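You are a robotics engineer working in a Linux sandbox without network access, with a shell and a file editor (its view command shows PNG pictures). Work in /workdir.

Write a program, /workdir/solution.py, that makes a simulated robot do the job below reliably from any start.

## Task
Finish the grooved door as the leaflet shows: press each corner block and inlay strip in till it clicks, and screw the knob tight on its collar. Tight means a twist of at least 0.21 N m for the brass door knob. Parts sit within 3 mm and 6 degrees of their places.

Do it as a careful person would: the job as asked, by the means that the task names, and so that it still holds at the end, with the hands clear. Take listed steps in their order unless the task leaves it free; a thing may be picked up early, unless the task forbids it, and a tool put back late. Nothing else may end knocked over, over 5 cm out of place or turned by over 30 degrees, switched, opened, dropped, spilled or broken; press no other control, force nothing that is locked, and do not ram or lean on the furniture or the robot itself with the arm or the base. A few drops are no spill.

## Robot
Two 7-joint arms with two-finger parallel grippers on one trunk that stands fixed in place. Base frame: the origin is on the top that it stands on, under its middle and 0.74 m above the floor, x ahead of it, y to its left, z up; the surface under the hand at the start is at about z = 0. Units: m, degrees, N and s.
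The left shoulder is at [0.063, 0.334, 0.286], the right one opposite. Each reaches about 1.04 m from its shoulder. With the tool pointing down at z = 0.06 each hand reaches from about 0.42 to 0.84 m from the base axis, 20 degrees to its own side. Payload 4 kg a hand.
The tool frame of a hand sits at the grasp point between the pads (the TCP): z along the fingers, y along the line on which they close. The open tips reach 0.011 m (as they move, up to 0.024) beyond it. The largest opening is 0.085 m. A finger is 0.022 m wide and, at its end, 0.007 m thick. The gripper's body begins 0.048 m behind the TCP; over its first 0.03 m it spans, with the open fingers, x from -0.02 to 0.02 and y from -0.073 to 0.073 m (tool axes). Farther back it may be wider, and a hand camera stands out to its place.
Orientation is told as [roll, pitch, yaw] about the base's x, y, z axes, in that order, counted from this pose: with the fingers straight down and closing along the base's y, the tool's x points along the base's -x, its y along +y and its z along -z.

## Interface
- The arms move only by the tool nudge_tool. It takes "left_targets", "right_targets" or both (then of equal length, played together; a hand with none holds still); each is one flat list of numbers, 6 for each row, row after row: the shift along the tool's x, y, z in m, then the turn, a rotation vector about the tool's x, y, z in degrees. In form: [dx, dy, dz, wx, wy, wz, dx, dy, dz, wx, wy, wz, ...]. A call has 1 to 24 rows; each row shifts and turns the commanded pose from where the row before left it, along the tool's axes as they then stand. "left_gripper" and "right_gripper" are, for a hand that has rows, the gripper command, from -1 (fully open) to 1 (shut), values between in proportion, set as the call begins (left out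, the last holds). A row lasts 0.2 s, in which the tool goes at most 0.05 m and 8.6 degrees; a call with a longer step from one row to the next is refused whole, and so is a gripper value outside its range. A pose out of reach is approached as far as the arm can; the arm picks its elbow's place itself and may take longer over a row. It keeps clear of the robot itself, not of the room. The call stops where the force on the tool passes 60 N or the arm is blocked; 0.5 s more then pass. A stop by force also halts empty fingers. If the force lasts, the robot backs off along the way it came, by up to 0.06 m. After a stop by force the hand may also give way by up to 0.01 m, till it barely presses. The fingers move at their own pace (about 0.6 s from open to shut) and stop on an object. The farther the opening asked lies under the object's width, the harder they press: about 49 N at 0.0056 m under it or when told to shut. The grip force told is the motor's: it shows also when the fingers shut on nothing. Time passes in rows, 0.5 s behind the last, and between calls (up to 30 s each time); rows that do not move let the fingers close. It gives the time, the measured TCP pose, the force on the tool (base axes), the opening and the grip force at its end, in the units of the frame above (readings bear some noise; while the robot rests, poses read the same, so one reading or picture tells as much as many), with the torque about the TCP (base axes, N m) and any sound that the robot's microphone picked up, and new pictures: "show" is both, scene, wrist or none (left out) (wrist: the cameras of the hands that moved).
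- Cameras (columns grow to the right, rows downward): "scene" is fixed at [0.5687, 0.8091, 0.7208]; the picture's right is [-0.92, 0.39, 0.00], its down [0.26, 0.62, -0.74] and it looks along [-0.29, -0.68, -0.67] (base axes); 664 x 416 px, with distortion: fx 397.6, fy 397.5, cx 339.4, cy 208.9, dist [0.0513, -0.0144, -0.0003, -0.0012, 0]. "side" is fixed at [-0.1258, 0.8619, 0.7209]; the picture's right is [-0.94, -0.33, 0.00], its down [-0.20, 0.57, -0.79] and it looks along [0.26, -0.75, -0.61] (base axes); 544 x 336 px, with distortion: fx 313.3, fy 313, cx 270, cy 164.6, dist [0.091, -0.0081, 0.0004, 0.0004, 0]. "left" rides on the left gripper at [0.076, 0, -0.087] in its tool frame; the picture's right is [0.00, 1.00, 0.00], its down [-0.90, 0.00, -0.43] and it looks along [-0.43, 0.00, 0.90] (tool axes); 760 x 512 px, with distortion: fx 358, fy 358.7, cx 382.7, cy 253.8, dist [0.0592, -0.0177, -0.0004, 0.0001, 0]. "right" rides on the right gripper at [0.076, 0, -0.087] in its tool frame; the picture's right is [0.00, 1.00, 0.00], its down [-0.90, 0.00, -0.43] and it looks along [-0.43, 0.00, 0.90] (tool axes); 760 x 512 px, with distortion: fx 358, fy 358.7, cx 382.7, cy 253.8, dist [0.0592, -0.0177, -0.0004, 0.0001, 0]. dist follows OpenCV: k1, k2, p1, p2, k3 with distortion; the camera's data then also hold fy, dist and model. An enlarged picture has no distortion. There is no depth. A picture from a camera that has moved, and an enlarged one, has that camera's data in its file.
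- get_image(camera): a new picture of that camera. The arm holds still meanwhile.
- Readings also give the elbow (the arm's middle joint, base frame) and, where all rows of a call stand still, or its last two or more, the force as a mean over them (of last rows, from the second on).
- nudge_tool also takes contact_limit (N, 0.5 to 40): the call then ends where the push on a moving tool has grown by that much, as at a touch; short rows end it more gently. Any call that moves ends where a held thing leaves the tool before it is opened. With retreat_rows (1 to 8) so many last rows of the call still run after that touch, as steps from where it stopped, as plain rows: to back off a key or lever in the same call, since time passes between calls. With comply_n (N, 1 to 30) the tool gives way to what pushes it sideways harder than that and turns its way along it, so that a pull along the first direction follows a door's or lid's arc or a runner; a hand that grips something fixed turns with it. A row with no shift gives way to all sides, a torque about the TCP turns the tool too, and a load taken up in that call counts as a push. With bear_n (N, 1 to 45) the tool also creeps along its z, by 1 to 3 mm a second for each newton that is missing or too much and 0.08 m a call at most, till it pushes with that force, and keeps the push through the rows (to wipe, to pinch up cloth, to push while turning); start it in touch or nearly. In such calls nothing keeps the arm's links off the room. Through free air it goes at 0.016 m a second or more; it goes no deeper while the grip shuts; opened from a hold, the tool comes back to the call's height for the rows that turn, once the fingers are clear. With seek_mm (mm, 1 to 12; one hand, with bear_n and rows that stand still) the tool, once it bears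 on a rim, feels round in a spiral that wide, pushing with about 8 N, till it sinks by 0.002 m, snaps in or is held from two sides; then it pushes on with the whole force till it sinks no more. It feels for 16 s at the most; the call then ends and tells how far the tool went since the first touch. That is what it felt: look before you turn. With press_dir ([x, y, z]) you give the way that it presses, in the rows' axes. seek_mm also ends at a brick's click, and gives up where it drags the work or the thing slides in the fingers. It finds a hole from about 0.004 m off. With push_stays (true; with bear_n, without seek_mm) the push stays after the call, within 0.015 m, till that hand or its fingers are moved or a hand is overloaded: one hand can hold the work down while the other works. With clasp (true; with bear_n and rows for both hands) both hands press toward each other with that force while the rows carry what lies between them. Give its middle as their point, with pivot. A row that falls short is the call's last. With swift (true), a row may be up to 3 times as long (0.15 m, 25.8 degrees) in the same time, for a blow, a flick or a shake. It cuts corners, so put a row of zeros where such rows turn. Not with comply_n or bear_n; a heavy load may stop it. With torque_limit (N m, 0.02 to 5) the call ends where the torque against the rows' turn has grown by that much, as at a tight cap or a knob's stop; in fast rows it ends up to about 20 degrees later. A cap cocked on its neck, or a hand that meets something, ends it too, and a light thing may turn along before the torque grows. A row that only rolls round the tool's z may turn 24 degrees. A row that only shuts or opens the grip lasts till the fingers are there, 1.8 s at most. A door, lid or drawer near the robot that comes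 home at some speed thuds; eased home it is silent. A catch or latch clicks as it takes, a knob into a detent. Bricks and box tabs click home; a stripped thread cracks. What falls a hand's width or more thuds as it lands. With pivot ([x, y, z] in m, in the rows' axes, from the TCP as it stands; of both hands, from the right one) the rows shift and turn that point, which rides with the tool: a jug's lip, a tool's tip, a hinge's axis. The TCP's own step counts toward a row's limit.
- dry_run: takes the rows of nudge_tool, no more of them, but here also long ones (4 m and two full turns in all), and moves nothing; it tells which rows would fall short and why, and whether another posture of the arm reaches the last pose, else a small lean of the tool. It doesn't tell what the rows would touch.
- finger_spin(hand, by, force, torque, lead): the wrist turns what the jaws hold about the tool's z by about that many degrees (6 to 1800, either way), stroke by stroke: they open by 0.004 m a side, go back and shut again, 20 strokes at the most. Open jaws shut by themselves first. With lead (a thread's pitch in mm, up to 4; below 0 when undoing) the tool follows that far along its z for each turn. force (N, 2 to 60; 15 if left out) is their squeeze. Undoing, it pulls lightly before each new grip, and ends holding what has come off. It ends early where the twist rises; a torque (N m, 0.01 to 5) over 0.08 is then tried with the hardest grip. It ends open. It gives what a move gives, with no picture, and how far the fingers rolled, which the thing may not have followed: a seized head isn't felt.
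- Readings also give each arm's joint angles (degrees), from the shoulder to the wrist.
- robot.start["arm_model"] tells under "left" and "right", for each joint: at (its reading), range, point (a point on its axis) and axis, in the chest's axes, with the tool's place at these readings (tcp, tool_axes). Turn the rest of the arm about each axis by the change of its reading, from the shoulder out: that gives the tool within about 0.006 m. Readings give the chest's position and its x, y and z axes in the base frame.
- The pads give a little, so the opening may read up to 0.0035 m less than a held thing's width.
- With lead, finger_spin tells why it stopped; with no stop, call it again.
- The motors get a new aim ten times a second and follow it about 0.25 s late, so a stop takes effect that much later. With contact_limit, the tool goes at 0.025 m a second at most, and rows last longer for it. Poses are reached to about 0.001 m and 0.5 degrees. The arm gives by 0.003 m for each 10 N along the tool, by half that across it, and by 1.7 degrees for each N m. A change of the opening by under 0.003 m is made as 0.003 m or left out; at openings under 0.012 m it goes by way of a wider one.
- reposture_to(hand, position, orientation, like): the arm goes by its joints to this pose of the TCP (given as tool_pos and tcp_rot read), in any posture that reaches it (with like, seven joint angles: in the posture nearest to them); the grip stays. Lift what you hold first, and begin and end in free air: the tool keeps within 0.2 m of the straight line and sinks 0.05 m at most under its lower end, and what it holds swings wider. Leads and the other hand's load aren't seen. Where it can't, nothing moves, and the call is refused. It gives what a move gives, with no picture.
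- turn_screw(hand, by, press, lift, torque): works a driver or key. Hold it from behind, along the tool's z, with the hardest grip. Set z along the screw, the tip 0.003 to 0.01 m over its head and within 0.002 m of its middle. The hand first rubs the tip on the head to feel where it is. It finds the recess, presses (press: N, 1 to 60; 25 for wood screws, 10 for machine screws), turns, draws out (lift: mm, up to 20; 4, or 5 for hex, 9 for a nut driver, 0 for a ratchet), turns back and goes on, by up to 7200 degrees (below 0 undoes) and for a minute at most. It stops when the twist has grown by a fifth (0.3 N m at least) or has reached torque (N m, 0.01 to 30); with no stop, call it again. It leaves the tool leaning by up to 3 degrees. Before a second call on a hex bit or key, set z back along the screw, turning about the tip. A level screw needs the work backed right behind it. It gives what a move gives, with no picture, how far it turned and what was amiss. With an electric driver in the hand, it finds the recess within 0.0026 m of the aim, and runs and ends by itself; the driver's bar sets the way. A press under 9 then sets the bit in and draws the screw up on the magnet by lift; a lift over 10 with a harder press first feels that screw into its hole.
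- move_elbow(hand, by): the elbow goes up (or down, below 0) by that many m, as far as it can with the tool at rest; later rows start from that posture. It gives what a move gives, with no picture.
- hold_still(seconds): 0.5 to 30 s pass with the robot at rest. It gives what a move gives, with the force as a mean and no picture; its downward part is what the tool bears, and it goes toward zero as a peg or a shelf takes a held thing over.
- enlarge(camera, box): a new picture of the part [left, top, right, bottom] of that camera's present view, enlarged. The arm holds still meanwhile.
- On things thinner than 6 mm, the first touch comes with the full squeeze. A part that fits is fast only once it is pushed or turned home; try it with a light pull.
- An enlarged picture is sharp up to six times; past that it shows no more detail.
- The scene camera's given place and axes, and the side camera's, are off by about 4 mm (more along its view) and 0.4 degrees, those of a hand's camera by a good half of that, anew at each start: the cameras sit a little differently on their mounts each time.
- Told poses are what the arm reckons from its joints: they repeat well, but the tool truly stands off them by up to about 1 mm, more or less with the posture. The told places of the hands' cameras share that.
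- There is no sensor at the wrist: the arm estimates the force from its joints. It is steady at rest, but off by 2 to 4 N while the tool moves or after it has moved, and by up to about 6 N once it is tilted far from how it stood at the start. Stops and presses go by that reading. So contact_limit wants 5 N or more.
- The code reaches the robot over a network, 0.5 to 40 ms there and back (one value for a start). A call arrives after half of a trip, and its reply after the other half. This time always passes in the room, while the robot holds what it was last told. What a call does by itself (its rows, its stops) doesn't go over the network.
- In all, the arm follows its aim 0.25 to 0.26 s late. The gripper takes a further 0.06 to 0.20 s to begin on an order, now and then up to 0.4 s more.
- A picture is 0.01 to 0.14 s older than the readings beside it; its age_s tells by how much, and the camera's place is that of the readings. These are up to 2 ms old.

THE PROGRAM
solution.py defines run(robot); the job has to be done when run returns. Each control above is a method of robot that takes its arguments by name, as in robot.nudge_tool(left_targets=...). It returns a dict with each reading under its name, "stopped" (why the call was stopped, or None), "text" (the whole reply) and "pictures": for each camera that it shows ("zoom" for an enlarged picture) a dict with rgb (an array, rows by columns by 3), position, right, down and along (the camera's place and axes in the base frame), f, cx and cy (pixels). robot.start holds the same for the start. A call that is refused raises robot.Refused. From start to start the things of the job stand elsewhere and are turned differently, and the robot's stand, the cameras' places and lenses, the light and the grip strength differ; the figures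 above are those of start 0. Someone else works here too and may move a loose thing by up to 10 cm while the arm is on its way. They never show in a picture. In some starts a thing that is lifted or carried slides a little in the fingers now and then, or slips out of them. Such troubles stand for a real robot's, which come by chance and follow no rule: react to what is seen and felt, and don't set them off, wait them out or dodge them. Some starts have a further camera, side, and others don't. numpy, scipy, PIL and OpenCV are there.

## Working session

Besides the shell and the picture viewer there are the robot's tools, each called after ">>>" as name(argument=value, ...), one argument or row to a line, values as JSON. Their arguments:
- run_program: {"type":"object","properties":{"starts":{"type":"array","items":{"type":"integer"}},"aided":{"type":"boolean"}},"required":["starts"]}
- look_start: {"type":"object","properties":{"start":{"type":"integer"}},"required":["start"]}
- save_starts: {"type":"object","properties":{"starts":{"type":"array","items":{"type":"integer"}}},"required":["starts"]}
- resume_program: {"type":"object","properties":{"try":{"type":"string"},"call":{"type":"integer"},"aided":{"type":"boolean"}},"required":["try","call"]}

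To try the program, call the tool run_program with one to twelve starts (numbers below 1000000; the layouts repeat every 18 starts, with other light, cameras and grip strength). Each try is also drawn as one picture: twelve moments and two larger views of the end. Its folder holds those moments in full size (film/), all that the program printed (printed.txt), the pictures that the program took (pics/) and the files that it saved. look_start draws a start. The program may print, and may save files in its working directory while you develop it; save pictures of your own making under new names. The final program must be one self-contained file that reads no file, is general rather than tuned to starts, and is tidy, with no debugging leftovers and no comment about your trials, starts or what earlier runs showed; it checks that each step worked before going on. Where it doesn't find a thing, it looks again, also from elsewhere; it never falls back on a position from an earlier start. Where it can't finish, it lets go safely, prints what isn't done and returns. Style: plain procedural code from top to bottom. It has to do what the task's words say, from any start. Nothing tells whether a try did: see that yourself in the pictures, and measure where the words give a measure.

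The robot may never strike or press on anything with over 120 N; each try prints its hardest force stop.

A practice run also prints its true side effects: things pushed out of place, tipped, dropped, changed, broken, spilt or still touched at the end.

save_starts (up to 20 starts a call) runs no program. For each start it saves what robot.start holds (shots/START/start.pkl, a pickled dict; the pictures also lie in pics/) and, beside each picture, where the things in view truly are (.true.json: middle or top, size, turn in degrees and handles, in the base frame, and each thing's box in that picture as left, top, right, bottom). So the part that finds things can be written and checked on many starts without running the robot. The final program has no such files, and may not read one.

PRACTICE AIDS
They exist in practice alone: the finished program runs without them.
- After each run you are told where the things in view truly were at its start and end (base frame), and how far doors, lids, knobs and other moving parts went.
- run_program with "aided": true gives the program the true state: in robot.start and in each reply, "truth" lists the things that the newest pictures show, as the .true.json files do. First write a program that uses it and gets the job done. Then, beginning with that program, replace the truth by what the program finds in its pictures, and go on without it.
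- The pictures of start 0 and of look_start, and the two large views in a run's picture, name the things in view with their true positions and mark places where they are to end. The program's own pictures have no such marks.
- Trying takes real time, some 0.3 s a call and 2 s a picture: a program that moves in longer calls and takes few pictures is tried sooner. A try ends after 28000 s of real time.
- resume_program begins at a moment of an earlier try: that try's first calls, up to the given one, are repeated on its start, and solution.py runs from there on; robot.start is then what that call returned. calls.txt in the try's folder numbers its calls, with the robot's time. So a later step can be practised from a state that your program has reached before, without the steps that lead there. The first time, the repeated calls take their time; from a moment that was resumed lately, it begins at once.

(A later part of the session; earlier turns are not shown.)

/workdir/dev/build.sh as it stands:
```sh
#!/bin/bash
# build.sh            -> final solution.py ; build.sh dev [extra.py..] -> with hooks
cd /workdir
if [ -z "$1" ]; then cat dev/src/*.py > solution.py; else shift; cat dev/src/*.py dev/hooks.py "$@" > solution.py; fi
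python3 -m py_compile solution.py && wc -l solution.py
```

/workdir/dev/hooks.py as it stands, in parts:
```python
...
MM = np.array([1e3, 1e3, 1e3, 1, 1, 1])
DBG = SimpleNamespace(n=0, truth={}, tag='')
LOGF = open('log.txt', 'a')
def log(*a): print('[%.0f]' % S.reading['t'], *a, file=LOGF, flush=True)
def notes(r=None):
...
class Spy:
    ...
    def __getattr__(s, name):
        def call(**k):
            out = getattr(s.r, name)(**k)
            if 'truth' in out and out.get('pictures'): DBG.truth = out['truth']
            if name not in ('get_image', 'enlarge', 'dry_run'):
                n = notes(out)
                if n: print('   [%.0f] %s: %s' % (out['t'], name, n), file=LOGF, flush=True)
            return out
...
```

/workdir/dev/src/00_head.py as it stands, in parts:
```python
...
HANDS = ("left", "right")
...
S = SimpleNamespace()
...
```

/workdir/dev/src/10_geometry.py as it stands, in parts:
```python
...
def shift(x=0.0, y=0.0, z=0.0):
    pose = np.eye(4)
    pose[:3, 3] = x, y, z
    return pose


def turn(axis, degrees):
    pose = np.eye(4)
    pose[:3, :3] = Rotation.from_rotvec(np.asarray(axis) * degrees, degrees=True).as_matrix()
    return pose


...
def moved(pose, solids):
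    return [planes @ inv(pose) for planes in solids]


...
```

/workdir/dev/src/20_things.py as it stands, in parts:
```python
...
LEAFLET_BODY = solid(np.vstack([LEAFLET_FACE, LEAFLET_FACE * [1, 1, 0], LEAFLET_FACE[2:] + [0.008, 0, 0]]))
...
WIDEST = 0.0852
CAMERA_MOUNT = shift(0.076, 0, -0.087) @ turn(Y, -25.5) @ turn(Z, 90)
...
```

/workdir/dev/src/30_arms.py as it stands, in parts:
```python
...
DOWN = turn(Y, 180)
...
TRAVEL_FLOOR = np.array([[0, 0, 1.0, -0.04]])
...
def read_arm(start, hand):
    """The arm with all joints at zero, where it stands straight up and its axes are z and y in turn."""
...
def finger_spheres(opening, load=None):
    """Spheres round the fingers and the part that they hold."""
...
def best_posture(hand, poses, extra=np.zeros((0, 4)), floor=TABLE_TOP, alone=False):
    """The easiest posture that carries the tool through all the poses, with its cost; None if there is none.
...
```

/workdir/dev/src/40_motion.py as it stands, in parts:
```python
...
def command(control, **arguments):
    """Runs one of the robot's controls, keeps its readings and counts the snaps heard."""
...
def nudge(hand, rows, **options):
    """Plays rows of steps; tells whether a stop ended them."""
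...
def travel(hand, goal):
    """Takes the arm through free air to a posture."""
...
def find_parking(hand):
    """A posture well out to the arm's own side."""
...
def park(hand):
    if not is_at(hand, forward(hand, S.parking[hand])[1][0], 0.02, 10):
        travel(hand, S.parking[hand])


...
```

>>> run_program(
  starts=[19,21,23,24,26,27,28,32,33,34,35],
  aided=true,
)

```text
start 19: the program ran to its end; ended at 102 s after 57 calls; force stops 0; side effects: none; picture: runs/008_start19/film.png
truly, at the start (base frame, m): knob collar middle [0.123, -0.221, 0.004], turned -75.0 degrees; corner block middle [0.647, -0.115, 0.008], turned -179.0 degrees; corner block middle [0.479, 0.039, 0.008], turned 11.0 degrees; corner block middle [0.57, -0.14, 0.008], turned 12.0 degrees; corner block middle [0.339, -0.235, 0.008], turned 140.0 degrees; long inlay strip middle [0.379, 0.393, 0.014], turned 3.0 degrees; long inlay strip middle [0.377, 0.438, 0.014], turned 3.0 degrees; short inlay strip middle [0.281, -0.102, 0.014], turned -87.0 degrees; short inlay strip middle [0.397, -0.297, 0.006], turned 105.0 degrees; brass inlay strip middle [0.24, 0.605, 0.006], turned -86.0 degrees; brass door knob middle [0.479, -0.236, 0.015], turned -157.0 degrees; leaflet middle [0.614, 0.15, 0.133], turned -90.0 degrees; grooved laminate door middle [0.33, 0.15, 0.018], turned -90.0 degrees; short strip board middle [0.345, -0.131, 0.006], turned -87.0 degrees; long strip board middle [0.377, 0.438, 0.006], turned -87.0 degrees
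truly, at the end (base frame, m): knob collar middle [0.123, -0.221, 0.004], turned -75.0 degrees; corner block middle [0.647, -0.115, 0.008], turned -179.0 degrees; corner block middle [0.479, 0.039, 0.008], turned 11.0 degrees; corner block middle [0.57, -0.14, 0.008], turned 12.0 degrees; corner block middle [0.339, -0.235, 0.008], turned 140.0 degrees; long inlay strip middle [0.379, 0.393, 0.014], turned 3.0 degrees; long inlay strip middle [0.377, 0.438, 0.014], turned 3.0 degrees; short inlay strip middle [0.281, -0.102, 0.014], turned -87.0 degrees; short inlay strip middle [0.397, -0.297, 0.006], turned 105.0 degrees; brass inlay strip middle [0.24, 0.605, 0.006], turned -86.0 degrees; brass door knob middle [0.479, -0.236, 0.015], turned -157.0 degrees; short strip board middle [0.345, -0.131, 0.006], turned -87.0 degrees; long strip board middle [0.377, 0.438, 0.006], turned -87.0 degrees; leaflet middle [0.614, 0.15, 0.133], turned -90.0 degrees; grooved laminate door middle [0.33, 0.15, 0.018], turned -90.0 degrees

start 21: the program ran to its end; ended at 133 s after 59 calls; force stops 0; side effects: none; picture: runs/008_start21/film.png
truly, at the start (base frame, m): knob collar middle [0.119, -0.21, 0.004], turned -115.0 degrees; corner block middle [0.467, -0.398, 0.008], turned 4.0 degrees; corner block middle [0.443, 0.037, 0.008], turned 38.0 degrees; corner block middle [0.345, -0.388, 0.008], turned -42.0 degrees; corner block middle [0.289, -0.418, 0.008], turned -49.0 degrees; long inlay strip middle [0.132, 0.215, 0.006], turned 1.0 degrees; long inlay strip middle [0.263, 0.299, 0.014], turned 1.0 degrees; short inlay strip middle [0.213, -0.493, 0.006], turned 82.0 degrees; short inlay strip middle [0.574, -0.229, 0.006], turned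 101.0 degrees; brass inlay strip middle [0.32, 0.447, 0.006], turned -38.0 degrees; brass door knob middle [0.506, -0.318, 0.015], turned 22.0 degrees; leaflet middle [0.578, 0.046, 0.133], turned -90.0 degrees; short strip board middle [0.298, -0.292, 0.006], turned -90.0 degrees; grooved laminate door middle [0.28, 0.0, 0.018], turned -90.0 degrees
truly, at the end (base frame, m): knob collar middle [0.119, -0.21, 0.004], turned -115.0 degrees; corner block middle [0.467, -0.398, 0.008], turned 4.0 degrees; corner block middle [0.443, 0.037, 0.008], turned 38.0 degrees; corner block middle [0.345, -0.388, 0.008], turned -42.0 degrees; corner block middle [0.289, -0.418, 0.008], turned -49.0 degrees; long inlay strip middle [0.132, 0.215, 0.006], turned 1.0 degrees; long inlay strip middle [0.263, 0.299, 0.014], turned 1.0 degrees; short inlay strip middle [0.213, -0.493, 0.006], turned 82.0 degrees; short inlay strip middle [0.574, -0.229, 0.006], turned 101.0 degrees; brass inlay strip middle [0.32, 0.447, 0.006], turned -38.0 degrees; brass door knob middle [0.506, -0.318, 0.015], turned 22.0 degrees; short strip board middle [0.298, -0.292, 0.006], turned -90.0 degrees; long strip board middle [0.263, 0.299, 0.006], turned -89.0 degrees; leaflet middle [0.578, 0.046, 0.133], turned -90.0 degrees; grooved laminate door middle [0.28, 0.0, 0.018], turned -90.0 degrees

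start 23: the program ran to its end; ended at 65 s after 44 calls; force stops 0; side effects: none; picture: runs/008_start23/film.png
truly, at the start (base frame, m): knob collar middle [0.255, -0.317, 0.004], turned -134.0 degrees; corner block middle [0.388, -0.266, 0.008], turned 41.0 degrees; corner block middle [0.317, -0.232, 0.008], turned -51.0 degrees; corner block middle [0.488, -0.033, 0.008], turned -82.0 degrees; corner block middle [0.476, 0.027, 0.008], turned -69.0 degrees; long inlay strip middle [0.376, 0.604, 0.006], turned -11.0 degrees; long inlay strip middle [0.306, 0.441, 0.014], turned 4.0 degrees; short inlay strip middle [0.089, -0.157, 0.006], turned 119.0 degrees; short inlay strip middle [0.103, -0.015, 0.006], turned -15.0 degrees; brass inlay strip middle [0.303, 0.486, 0.014], turned 4.0 degrees; brass door knob middle [0.449, -0.341, 0.015], turned 124.0 degrees; leaflet middle [0.622, 0.154, 0.133], turned -90.0 degrees; grooved laminate door middle [0.33, 0.15, 0.018], turned -90.0 degrees; short strip board middle [0.348, -0.142, 0.006], turned -90.0 degrees; long strip board middle [0.306, 0.441, 0.006], turned -86.0 degrees
truly, at the end (base frame, m): knob collar middle [0.255, -0.317, 0.004], turned -134.0 degrees; corner block middle [0.388, -0.266, 0.008], turned 41.0 degrees; corner block middle [0.317, -0.232, 0.008], turned -51.0 degrees; corner block middle [0.488, -0.033, 0.008], turned -82.0 degrees; corner block middle [0.476, 0.027, 0.008], turned -69.0 degrees; long inlay strip middle [0.376, 0.604, 0.006], turned -11.0 degrees; long inlay strip middle [0.306, 0.441, 0.014], turned 4.0 degrees; short inlay strip middle [0.089, -0.157, 0.006], turned 119.0 degrees; short inlay strip middle [0.103, -0.015, 0.006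], turned -15.0 degrees; brass inlay strip middle [0.303, 0.486, 0.014], turned 4.0 degrees; brass door knob middle [0.449, -0.341, 0.015], turned 124.0 degrees; short strip board middle [0.348, -0.142, 0.006], turned -90.0 degrees; long strip board middle [0.306, 0.441, 0.006], turned -86.0 degrees

start 24: the program ran to its end; ended at 113 s after 53 calls; force stops 0; side effects: none; picture: runs/008_start24/film.png
truly, at the start (base frame, m): knob collar middle [0.349, -0.24, 0.004], turned 120.0 degrees; corner block middle [0.08, -0.217, 0.008], turned -25.0 degrees; corner block middle [0.162, -0.005, 0.008], turned 55.0 degrees; corner block middle [0.108, -0.08, 0.008], turned 145.0 degrees; corner block middle [0.598, -0.199, 0.008], turned 121.0 degrees; long inlay strip middle [0.356, 0.397, 0.014], turned 0.0 degrees; long inlay strip middle [0.496, 0.544, 0.006], turned 179.0 degrees; short inlay strip middle [0.182, -0.212, 0.006], turned -163.0 degrees; short inlay strip middle [0.285, -0.155, 0.014], turned -90.0 degrees; brass inlay strip middle [0.471, 0.233, 0.006], turned -95.0 degrees; brass door knob middle [0.541, -0.148, 0.015], turned 45.0 degrees; leaflet middle [0.61, 0.172, 0.133], turned -92.0 degrees; grooved laminate door middle [0.33, 0.15, 0.018], turned -90.0 degrees; short strip board middle [0.348, -0.142, 0.006], turned -90.0 degrees; long strip board middle [0.356, 0.442, 0.006], turned -90.0 degrees
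truly, at the end (base frame, m): knob collar middle [0.349, -0.24, 0.004], turned 120.0 degrees; corner block middle [0.08, -0.217, 0.008], turned -25.0 degrees; corner block middle [0.162, -0.005, 0.008], turned 55.0 degrees; corner block middle [0.108, -0.08, 0.008], turned 145.0 degrees; corner block middle [0.598, -0.199, 0.008], turned 121.0 degrees; long inlay strip middle [0.356, 0.397, 0.014], turned 0.0 degrees; long inlay strip middle [0.496, 0.544, 0.006], turned 179.0 degrees; short inlay strip middle [0.182, -0.212, 0.006], turned -163.0 degrees; short inlay strip middle [0.285, -0.155, 0.014], turned -90.0 degrees; brass inlay strip middle [0.471, 0.233, 0.006], turned -95.0 degrees; brass door knob middle [0.541, -0.148, 0.015], turned 45.0 degrees; short strip board middle [0.348, -0.142, 0.006], turned -90.0 degrees; long strip board middle [0.356, 0.442, 0.006], turned -90.0 degrees; leaflet middle [0.61, 0.172, 0.133], turned -92.0 degrees; grooved laminate door middle [0.33, 0.15, 0.018], turned -90.0 degrees

start 26: the program ran to its end; ended at 121 s after 57 calls; force stops 0; side effects: none; picture: runs/008_start26/film.png
truly, at the start (base frame, m): knob collar middle [0.135, -0.277, 0.004], turned 5.0 degrees; corner block middle [0.151, -0.017, 0.008], turned 157.0 degrees; corner block middle [0.371, -0.415, 0.008], turned -63.0 degrees; corner block middle [0.47, -0.146, 0.008], turned -12.0 degrees; corner block middle [0.474, -0.336, 0.008], turned -156.0 degrees; long inlay strip middle [0.285, 0.276, 0.014], turned 0.0 degrees; long inlay strip middle [0.285, 0.321, 0.014], turned 0.0 degrees; short inlay strip middle [0.341, -0.353, 0.006], turned -105.0 degrees; short inlay strip middle [0.185, -0.25, 0.006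], turned 3.0 degrees; brass inlay strip middle [0.394, 0.472, 0.006], turned 12.0 degrees; brass door knob middle [0.173, -0.415, 0.015], turned -82.0 degrees; leaflet middle [0.551, 0.104, 0.133], turned -90.0 degrees; short strip board middle [0.348, -0.243, 0.006], turned -90.0 degrees; grooved laminate door middle [0.33, 0.05, 0.018], turned -90.0 degrees
truly, at the end (base frame, m): knob collar middle [0.135, -0.277, 0.004], turned 5.0 degrees; corner block middle [0.151, -0.017, 0.008], turned 157.0 degrees; corner block middle [0.371, -0.415, 0.008], turned -63.0 degrees; corner block middle [0.47, -0.146, 0.008], turned -12.0 degrees; corner block middle [0.474, -0.336, 0.008], turned -156.0 degrees; long inlay strip middle [0.285, 0.276, 0.014], turned 0.0 degrees; long inlay strip middle [0.285, 0.321, 0.014], turned 0.0 degrees; short inlay strip middle [0.341, -0.353, 0.006], turned -105.0 degrees; short inlay strip middle [0.185, -0.25, 0.006], turned 3.0 degrees; brass inlay strip middle [0.394, 0.472, 0.006], turned 12.0 degrees; brass door knob middle [0.173, -0.415, 0.015], turned -82.0 degrees; short strip board middle [0.348, -0.243, 0.006], turned -90.0 degrees; long strip board middle [0.285, 0.321, 0.006], turned -90.0 degrees

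start 27: the program ran to its end; ended at 77 s after 45 calls; force stops 0; side effects: none; picture: runs/008_start27/film.png
truly, at the start (base frame, m): knob collar middle [0.145, -0.038, 0.004], turned -152.0 degrees; corner block middle [0.147, -0.123, 0.008], turned 52.0 degrees; corner block middle [0.333, -0.239, 0.008], turned 169.0 degrees; corner block middle [0.465, -0.245, 0.008], turned 40.0 degrees; corner block middle [0.505, -0.156, 0.008], turned -76.0 degrees; long inlay strip middle [0.484, 0.14, 0.006], turned -97.0 degrees; long inlay strip middle [0.36, 0.444, 0.014], turned 1.0 degrees; short inlay strip middle [0.063, -0.201, 0.006], turned -33.0 degrees; short inlay strip middle [0.094, 0.068, 0.006], turned -146.0 degrees; brass inlay strip middle [0.228, 0.611, 0.006], turned -41.0 degrees; brass door knob middle [0.374, -0.291, 0.015], turned 170.0 degrees; leaflet middle [0.619, 0.14, 0.133], turned -90.0 degrees; grooved laminate door middle [0.33, 0.15, 0.018], turned -90.0 degrees; short strip board middle [0.348, -0.142, 0.006], turned -90.0 degrees; long strip board middle [0.36, 0.444, 0.006], turned -89.0 degrees
truly, at the end (base frame, m): knob collar middle [0.145, -0.038, 0.004], turned -152.0 degrees; corner block middle [0.147, -0.123, 0.008], turned 52.0 degrees; corner block middle [0.333, -0.239, 0.008], turned 169.0 degrees; corner block middle [0.465, -0.245, 0.008], turned 40.0 degrees; corner block middle [0.505, -0.156, 0.008], turned -76.0 degrees; long inlay strip middle [0.484, 0.14, 0.006], turned -97.0 degrees; long inlay strip middle [0.36, 0.444, 0.014], turned 1.0 degrees; short inlay strip middle [0.063, -0.201, 0.006], turned -33.0 degrees; short inlay strip middle [0.094, 0.068, 0.006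], turned -146.0 degrees; brass inlay strip middle [0.228, 0.611, 0.006], turned -41.0 degrees; brass door knob middle [0.374, -0.291, 0.015], turned 170.0 degrees; short strip board middle [0.348, -0.142, 0.006], turned -90.0 degrees; long strip board middle [0.36, 0.444, 0.006], turned -89.0 degrees

start 28: the program ran to its end; ended at 90 s after 45 calls; force stops 0; side effects: none; picture: runs/008_start28/film.png
truly, at the start (base frame, m): knob collar middle [0.186, 0.02, 0.004], turned 178.0 degrees; corner block middle [0.516, -0.265, 0.008], turned 105.0 degrees; corner block middle [0.061, -0.142, 0.008], turned -45.0 degrees; corner block middle [0.65, -0.099, 0.008], turned -66.0 degrees; corner block middle [0.565, -0.124, 0.008], turned 101.0 degrees; long inlay strip middle [0.241, 0.429, 0.014], turned -6.0 degrees; long inlay strip middle [0.329, 0.375, 0.006], turned 2.0 degrees; short inlay strip middle [0.198, -0.295, 0.006], turned 133.0 degrees; short inlay strip middle [0.471, 0.013, 0.006], turned 170.0 degrees; brass inlay strip middle [0.354, 0.617, 0.006], turned 19.0 degrees; brass door knob middle [0.377, -0.276, 0.015], turned 79.0 degrees; leaflet middle [0.615, 0.157, 0.133], turned -90.0 degrees; short strip board middle [0.348, -0.142, 0.006], turned -90.0 degrees; grooved laminate door middle [0.33, 0.15, 0.018], turned -90.0 degrees
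truly, at the end (base frame, m): knob collar middle [0.186, 0.02, 0.004], turned 178.0 degrees; corner block middle [0.516, -0.265, 0.008], turned 105.0 degrees; corner block middle [0.061, -0.142, 0.008], turned -45.0 degrees; corner block middle [0.65, -0.099, 0.008], turned -66.0 degrees; corner block middle [0.565, -0.124, 0.008], turned 101.0 degrees; long inlay strip middle [0.241, 0.429, 0.014], turned -6.0 degrees; long inlay strip middle [0.329, 0.375, 0.006], turned 2.0 degrees; short inlay strip middle [0.198, -0.295, 0.006], turned 133.0 degrees; short inlay strip middle [0.471, 0.013, 0.006], turned 170.0 degrees; brass inlay strip middle [0.354, 0.617, 0.006], turned 19.0 degrees; brass door knob middle [0.377, -0.276, 0.015], turned 79.0 degrees; short strip board middle [0.348, -0.142, 0.006], turned -90.0 degrees; long strip board middle [0.246, 0.474, 0.006], turned -96.0 degrees; grooved laminate door middle [0.33, 0.15, 0.018], turned -90.0 degrees

start 32: the program ran to its end; ended at 111 s after 55 calls; force stops 0; side effects: none; picture: runs/008_start32/film.png
truly, at the start (base frame, m): knob collar middle [0.179, -0.316, 0.004], turned -138.0 degrees; corner block middle [0.088, -0.036, 0.008], turned -62.0 degrees; corner block middle [0.585, -0.349, 0.008], turned -61.0 degrees; corner block middle [0.116, 0.018, 0.008], turned 100.0 degrees; corner block middle [0.61, -0.217, 0.008], turned -116.0 degrees; long inlay strip middle [0.283, 0.274, 0.006], turned -2.0 degrees; long inlay strip middle [0.33, 0.355, 0.014], turned 0.0 degrees; short inlay strip middle [0.388, -0.454, 0.006], turned 146.0 degrees; short inlay strip middle [0.462, -0.072, 0.006], turned -4.0 degrees; brass inlay strip middle [0.309, 0.523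, 0.006], turned 79.0 degrees; brass door knob middle [0.583, -0.288, 0.015], turned -125.0 degrees; leaflet middle [0.613, 0.057, 0.133], turned -95.0 degrees; short strip board middle [0.348, -0.242, 0.006], turned -90.0 degrees; grooved laminate door middle [0.33, 0.05, 0.018], turned -90.0 degrees
truly, at the end (base frame, m): knob collar middle [0.179, -0.316, 0.004], turned -138.0 degrees; corner block middle [0.088, -0.036, 0.008], turned -62.0 degrees; corner block middle [0.585, -0.349, 0.008], turned -61.0 degrees; corner block middle [0.116, 0.018, 0.008], turned 100.0 degrees; corner block middle [0.61, -0.217, 0.008], turned -116.0 degrees; long inlay strip middle [0.283, 0.274, 0.006], turned -2.0 degrees; long inlay strip middle [0.33, 0.355, 0.014], turned 0.0 degrees; short inlay strip middle [0.388, -0.454, 0.006], turned 146.0 degrees; short inlay strip middle [0.462, -0.072, 0.006], turned -4.0 degrees; brass inlay strip middle [0.309, 0.523, 0.006], turned 79.0 degrees; brass door knob middle [0.583, -0.288, 0.015], turned -125.0 degrees; short strip board middle [0.348, -0.242, 0.006], turned -90.0 degrees; long strip board middle [0.33, 0.355, 0.006], turned -90.0 degrees; leaflet middle [0.613, 0.057, 0.133], turned -95.0 degrees; grooved laminate door middle [0.33, 0.05, 0.018], turned -90.0 degrees

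start 33: the program ran to its end; ended at 103 s after 53 calls; force stops 0; side effects: none; picture: runs/008_start33/film.png
truly, at the start (base frame, m): knob collar middle [0.591, -0.173, 0.004], turned 36.0 degrees; corner block middle [0.055, -0.213, 0.008], turned 106.0 degrees; corner block middle [0.193, -0.295, 0.008], turned 133.0 degrees; corner block middle [0.501, -0.167, 0.008], turned -135.0 degrees; corner block middle [0.368, -0.359, 0.008], turned -141.0 degrees; long inlay strip middle [0.472, 0.229, 0.006], turned -92.0 degrees; long inlay strip middle [0.303, 0.39, 0.014], turned -6.0 degrees; short inlay strip middle [0.452, -0.369, 0.006], turned -163.0 degrees; short inlay strip middle [0.152, -0.012, 0.006], turned -148.0 degrees; brass inlay strip middle [0.349, 0.567, 0.006], turned 105.0 degrees; brass door knob middle [0.066, -0.115, 0.015], turned -147.0 degrees; leaflet middle [0.618, 0.142, 0.133], turned -89.0 degrees; short strip board middle [0.348, -0.192, 0.006], turned -90.0 degrees; grooved laminate door middle [0.33, 0.1, 0.018], turned -90.0 degrees
truly, at the end (base frame, m): knob collar middle [0.591, -0.173, 0.004], turned 36.0 degrees; corner block middle [0.055, -0.213, 0.008], turned 106.0 degrees; corner block middle [0.193, -0.295, 0.008], turned 133.0 degrees; corner block middle [0.501, -0.167, 0.008], turned -135.0 degrees; corner block middle [0.368, -0.359, 0.008], turned -141.0 degrees; long inlay strip middle [0.472, 0.229, 0.006], turned -92.0 degrees; long inlay strip middle [0.303, 0.39, 0.014], turned -6.0 degrees; short inlay strip middle [0.452, -0.369, 0.006], turned -163.0 degrees; short inlay strip middle [0.152, -0.012, 0.006], turned -148.0 degrees; brass inlay strip middle [0.349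, 0.567, 0.006], turned 105.0 degrees; brass door knob middle [0.066, -0.115, 0.015], turned -147.0 degrees; long strip board middle [0.303, 0.39, 0.006], turned -96.0 degrees; short strip board middle [0.348, -0.192, 0.006], turned -90.0 degrees; grooved laminate door middle [0.33, 0.1, 0.018], turned -90.0 degrees

start 34: the program crashed; ended at 40 s after 19 calls; force stops 0; side effects: none; picture: runs/008_start34/film.png
truly, at the start (base frame, m): knob collar middle [0.428, -0.021, 0.004], turned 174.0 degrees; corner block middle [0.116, -0.239, 0.008], turned 72.0 degrees; corner block middle [0.436, 0.041, 0.008], turned -79.0 degrees; corner block middle [0.294, -0.3, 0.008], turned -163.0 degrees; corner block middle [0.181, -0.35, 0.008], turned -46.0 degrees; long inlay strip middle [0.321, 0.348, 0.014], turned -6.0 degrees; long inlay strip middle [0.326, 0.393, 0.014], turned -6.0 degrees; short inlay strip middle [0.481, -0.206, 0.006], turned 17.0 degrees; short inlay strip middle [0.019, -0.221, 0.006], turned 128.0 degrees; brass inlay strip middle [0.276, 0.572, 0.006], turned 176.0 degrees; brass door knob middle [0.555, -0.261, 0.015], turned 38.0 degrees; leaflet middle [0.569, 0.084, 0.133], turned -92.0 degrees; short strip board middle [0.298, -0.193, 0.006], turned -90.0 degrees; grooved laminate door middle [0.28, 0.1, 0.018], turned -90.0 degrees
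truly, at the end (base frame, m): knob collar middle [0.428, -0.021, 0.004], turned 174.0 degrees; corner block middle [0.116, -0.239, 0.008], turned 72.0 degrees; corner block middle [0.436, 0.041, 0.008], turned -79.0 degrees; corner block middle [0.294, -0.3, 0.008], turned -163.0 degrees; corner block middle [0.181, -0.35, 0.008], turned -46.0 degrees; long inlay strip middle [0.321, 0.348, 0.014], turned -6.0 degrees; long inlay strip middle [0.326, 0.393, 0.014], turned -6.0 degrees; short inlay strip middle [0.481, -0.206, 0.006], turned 17.0 degrees; short inlay strip middle [0.019, -0.221, 0.006], turned 128.0 degrees; brass inlay strip middle [0.276, 0.572, 0.006], turned 176.0 degrees; brass door knob middle [0.555, -0.261, 0.015], turned 38.0 degrees; long strip board middle [0.326, 0.393, 0.006], turned -96.0 degrees
Traceback (most recent call last):
  File "solution.py", line 847, in run
    go_alone(h,p); DBG.tag='survey'; look(h); log(h,p.joints.round(),(joints_of(h)-p.joints).round())
    ~~~~~~~~^^^^^
  File "solution.py", line 554, in go_alone
    travel(hand, posture.joints)
    ~~~~~~^^^^^^^^^^^^^^^^^^^^^^
  File "solution.py", line 528, in travel
    raise Trouble("the %s hand was stopped: %s" % (hand, S.reading["stopped"]))
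<run_path>.Trouble: the right hand was stopped: stopped in row 20 (right hand): the arm was blocked (forearm on something outside); the commanded pose is now the measured one

start 35: the program ran to its end; ended at 105 s after 52 calls; force stops 0; side effects: none; picture: runs/008_start35/film.png
truly, at the start (base frame, m): knob collar middle [0.57, -0.258, 0.004], turned 78.0 degrees; corner block middle [0.155, 0.071, 0.008], turned -55.0 degrees; corner block middle [0.517, -0.193, 0.008], turned 175.0 degrees; corner block middle [0.539, -0.136, 0.008], turned 3.0 degrees; corner block middle [0.201, -0.378, 0.008], turned -123.0 degrees; long inlay strip middle [0.403, 0.377, 0.006], turned -179.0 degrees; long inlay strip middle [0.33, 0.455, 0.014], turned 0.0 degrees; short inlay strip middle [0.133, -0.079, 0.006], turned 153.0 degrees; short inlay strip middle [0.329, -0.361, 0.006], turned -16.0 degrees; brass inlay strip middle [0.223, 0.613, 0.006], turned 123.0 degrees; brass door knob middle [0.216, -0.246, 0.015], turned 63.0 degrees; leaflet middle [0.618, 0.119, 0.133], turned -91.0 degrees; short strip board middle [0.348, -0.142, 0.006], turned -90.0 degrees; grooved laminate door middle [0.33, 0.15, 0.018], turned -90.0 degrees
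truly, at the end (base frame, m): knob collar middle [0.57, -0.258, 0.004], turned 78.0 degrees; corner block middle [0.155, 0.071, 0.008], turned -55.0 degrees; corner block middle [0.517, -0.193, 0.008], turned 175.0 degrees; corner block middle [0.539, -0.136, 0.008], turned 3.0 degrees; corner block middle [0.201, -0.378, 0.008], turned -123.0 degrees; long inlay strip middle [0.403, 0.377, 0.006], turned -179.0 degrees; long inlay strip middle [0.33, 0.455, 0.014], turned 0.0 degrees; short inlay strip middle [0.133, -0.079, 0.006], turned 153.0 degrees; short inlay strip middle [0.329, -0.361, 0.006], turned -16.0 degrees; brass inlay strip middle [0.223, 0.613, 0.006], turned 123.0 degrees; brass door knob middle [0.216, -0.246, 0.015], turned 63.0 degrees; short strip board middle [0.348, -0.142, 0.006], turned -90.0 degrees; grooved laminate door middle [0.33, 0.15, 0.018], turned -90.0 degrees
```

```bash
cd /workdir; grep -h -i -E "trouble|False|stopped" runs/008*/log.txt | cut -c1-220
```

```text
   [40] nudge_tool: ['the right forearm leant on something, up to 73 N', 'hardest press of base, trunk or arm so far: 48 N', 'stopped in row 20 (right hand): the arm was blocked (forearm on something outside); the comman
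```

```bash
cd /workdir; cut -c1-400 runs/008_start34/log.txt; cat runs/008_start34/calls.txt | cut -c1-200 | tail -5; ls runs/008_start34/film
```

```text
[0] left True [ 0.7225  1.9079  1.0392 -0.0004 -0.0002  0.0016] [-60.2197   7.1812   0.     120.9231   0.      51.8957   0.2197]
[0] right True [-0.1375  1.0346 -0.814   0.0001 -0.0018 -0.0019] [-15.2298   7.1884   0.     120.9139   0.      51.8977   0.2298]
[0] plan 10 0.7613065242767334
[13] left [  2. -17.   0. 122.   1.  60.  -2.] [-7. -0. -5. -0. -2.  0.  3.]
[15] left [-10.  24.   0.  75.  -2.  77.  28.] [ 1.  0.  1. -1. -0.  1.  0.]
[17] left [-46. -14.   0. 120. -16.  72.  84.] [14. -1. 11.  1.  2. -2. -4.]
[21] left [ 38.  -2.   0. 111. -15.  75. 107.] [-27.   1. -26.  -1.  -1.   1.   1.]
[24] left [ 91. -19. -15. 122. -16.  86. 135.] [-40.  -7. -21.  -0.  -5.   7.  21.]
[31] left [-88.   6.   0.  99.  -3.  79. 141.] [51.  2. 59.  1. -6.  1.  9.]
   [40] nudge_tool: ['the right forearm leant on something, up to 73 N', 'hardest press of base, trunk or arm so far: 48 N', 'stopped in row 20 (right hand): the arm was blocked (forearm on something outside); the commanded pose is now the measured one']
15 30.1 s nudge_tool
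16 31.0 s nudge_tool
17 31.0 s get_image
18 34.8 s nudge_tool
19 40.0 s nudge_tool
00_0s.png
01_6s.png
02_6s.png
03_13s.png
04_13s.png
05_21s.png
06_21s.png
07_30s.png
08_30s.png
09_40s.png
10_40s.png
11_40s.png
```

View /workdir/runs/008_start34/film.png

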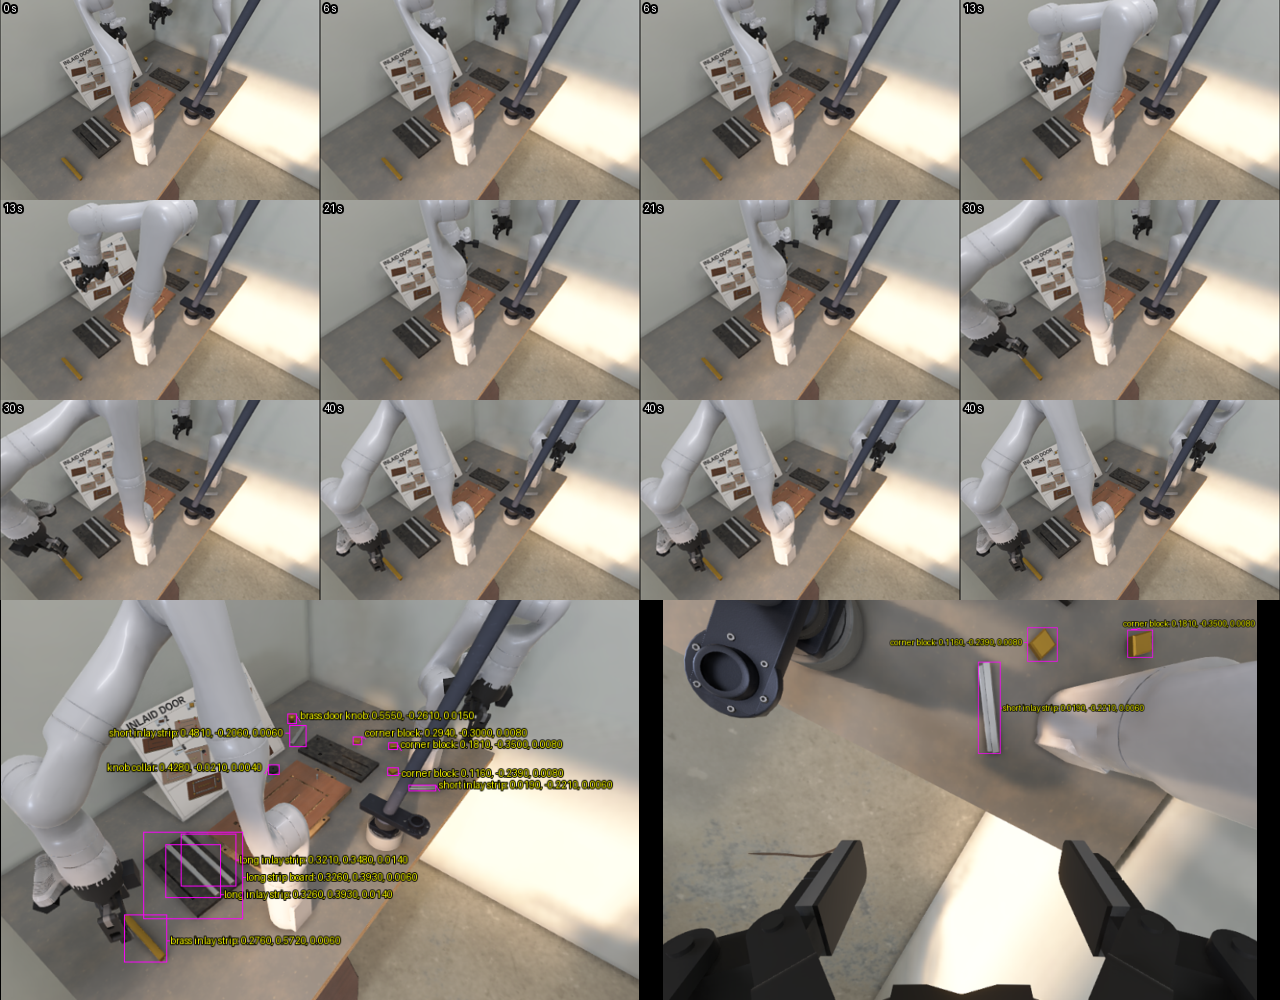

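```bash
cd /workdir; python3 - <<'E'
p='dev/hooks.py'; s=open(p).read()
s=s.replace("""            out = getattr(s.r, name)(**k)
""","""            out = getattr(s.r, name)(**k)
            DBG.calls += 1
            pickle.dump((name, k, {a: b for a, b in out.items() if a not in ('pictures', 'truth')}), CALLF); CALLF.flush()
""")
s=s.replace("DBG = SimpleNamespace(n=0, truth={}, tag='')","DBG = SimpleNamespace(n=0, truth={}, tag='', calls=0)\nCALLF = open('calls.pkl', 'wb')")
s=s.replace("def log(*a): print('[%.0f]' % S.reading['t'], *a","def log(*a): print('[%.0f #%d]' % (S.reading['t'], DBG.calls), *a")
open(p,'w').write(s)
E
cat > dev/exp_null.py <<'E'
def run(robot):
    robot=Spy(robot); start=robot.start
    S.robot,S.reading,S.snaps=robot,start,0
    S.arms={h:read_arm(start,h) for h in HANDS}; S.mount={h:CAMERA_MOUNT for h in HANDS}; S.load={h:None for h in HANDS}
    S.boards,S.loose,S.seated=[],[],[]
    T=start['truth']; DBG.truth=T
    d=[t for t in T if 'laminate' in t['name']]
    S.door=shift(*d[0]['centre'][:2],0) if d else shift(0.23,-0.25,0)
    l=[t for t in T if 'leaflet' in t['name']][0]
    S.leaflet=moved(shift(*l['centre'][:2],0)@turn(Z,l['yaw']+90)@shift(-0.0965),[LEAFLET_BODY])
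    S.parking={h:find_parking(h) for h in HANDS}
    rng=np.random.default_rng(int(abs(start['left_tool_pos'][0])*1e4))
    park('right'); h='left'; n=0
    while n<22:
        pose=shift(rng.uniform(0.1,0.5),rng.uniform(-0.05,0.65),rng.uniform(0.1,0.35))@turn(Z,rng.uniform(0,360))@turn(Y,rng.uniform(-40,40))@turn(Z,rng.uniform(0,360))@DOWN
        p=best_posture(h,[pose],finger_spheres(WIDEST),TRAVEL_FLOOR,True)
        if not p or p.cost>1.5: continue
        n+=1
        if n==3:
            r=robot.dry_run(left_targets=[0,0,-0.02,0,0,40]); log(r)
        travel(h,p.joints)
        if n%5==0: command('hold_still',seconds=3); nudge(h,[np.zeros(6)]*5)
E
dev/build.sh dev dev/exp_null.py
```

```text
851 solution.py
```

>>> run_program(
  starts=[18,21],
  aided=true,
)

```text
start 18: the program ran to its end; ended at 107 s after 35 calls; force stops 0; side effects: none; picture: runs/009_start18/film.png
truly, at the start (base frame, m): knob collar middle [0.092, -0.224, 0.004], turned -107.0 degrees; corner block middle [0.125, -0.425, 0.008], turned 88.0 degrees; corner block middle [0.422, -0.094, 0.008], turned 166.0 degrees; corner block middle [0.418, -0.139, 0.008], turned -172.0 degrees; corner block middle [0.344, -0.225, 0.009], turned -172.0 degrees; long inlay strip middle [0.28, 0.26, 0.014], turned 0.0 degrees; long inlay strip middle [0.32, 0.231, 0.006], turned -180.0 degrees; short inlay strip middle [0.389, -0.469, 0.006], turned 32.0 degrees; short inlay strip middle [0.263, -0.532, 0.006], turned 60.0 degrees; brass inlay strip middle [0.277, 0.485, 0.006], turned -88.0 degrees; brass door knob middle [0.306, -0.463, 0.015], turned -176.0 degrees; leaflet middle [0.573, 0.039, 0.133], turned -90.0 degrees; grooved laminate door middle [0.28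, 0.0, 0.018], turned -90.0 degrees; short strip board middle [0.307, -0.287, 0.006], turned -93.0 degrees
truly, at the end (base frame, m): knob collar middle [0.092, -0.224, 0.004], turned -107.0 degrees; corner block middle [0.125, -0.425, 0.008], turned 88.0 degrees; corner block middle [0.422, -0.094, 0.008], turned 166.0 degrees; corner block middle [0.418, -0.139, 0.008], turned -172.0 degrees; corner block middle [0.344, -0.225, 0.009], turned -172.0 degrees; long inlay strip middle [0.28, 0.26, 0.014], turned 0.0 degrees; long inlay strip middle [0.32, 0.231, 0.006], turned -180.0 degrees; short inlay strip middle [0.389, -0.469, 0.006], turned 32.0 degrees; short inlay strip middle [0.263, -0.532, 0.006], turned 60.0 degrees; brass inlay strip middle [0.277, 0.485, 0.006], turned -88.0 degrees; brass door knob middle [0.306, -0.463, 0.015], turned -176.0 degrees; short strip board middle [0.307, -0.287, 0.006], turned -93.0 degrees; long strip board middle [0.28, 0.305, 0.006], turned -90.0 degrees

start 21: the program ran to its end; ended at 144 s after 42 calls; force stops 0; side effects: none; picture: runs/009_start21/film.png
truly, at the start (base frame, m): knob collar middle [0.119, -0.21, 0.004], turned -115.0 degrees; corner block middle [0.467, -0.398, 0.008], turned 4.0 degrees; corner block middle [0.443, 0.037, 0.008], turned 38.0 degrees; corner block middle [0.345, -0.388, 0.008], turned -42.0 degrees; corner block middle [0.289, -0.418, 0.008], turned -49.0 degrees; long inlay strip middle [0.132, 0.215, 0.006], turned 1.0 degrees; long inlay strip middle [0.263, 0.299, 0.014], turned 1.0 degrees; short inlay strip middle [0.213, -0.493, 0.006], turned 82.0 degrees; short inlay strip middle [0.574, -0.229, 0.006], turned 101.0 degrees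; brass inlay strip middle [0.32, 0.447, 0.006], turned -38.0 degrees; brass door knob middle [0.506, -0.318, 0.015], turned 22.0 degrees; leaflet middle [0.578, 0.046, 0.133], turned -90.0 degrees; short strip board middle [0.298, -0.292, 0.006], turned -90.0 degrees; grooved laminate door middle [0.28, 0.0, 0.018], turned -90.0 degrees
truly, at the end (base frame, m): knob collar middle [0.119, -0.21, 0.004], turned -115.0 degrees; corner block middle [0.467, -0.398, 0.008], turned 4.0 degrees; corner block middle [0.443, 0.037, 0.008], turned 38.0 degrees; corner block middle [0.345, -0.388, 0.008], turned -42.0 degrees; corner block middle [0.289, -0.418, 0.008], turned -49.0 degrees; long inlay strip middle [0.132, 0.215, 0.006], turned 1.0 degrees; long inlay strip middle [0.263, 0.299, 0.014], turned 1.0 degrees; short inlay strip middle [0.213, -0.493, 0.006], turned 82.0 degrees; short inlay strip middle [0.574, -0.229, 0.006], turned 101.0 degrees; brass inlay strip middle [0.32, 0.447, 0.006], turned -38.0 degrees; brass door knob middle [0.506, -0.318, 0.015], turned 22.0 degrees; grooved laminate door middle [0.28, 0.0, 0.018], turned -90.0 degrees; short strip board middle [0.298, -0.292, 0.006], turned -90.0 degrees; leaflet middle [0.578, 0.046, 0.133], turned -90.0 degrees; long strip board middle [0.263, 0.299, 0.006], turned -89.0 degrees
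```

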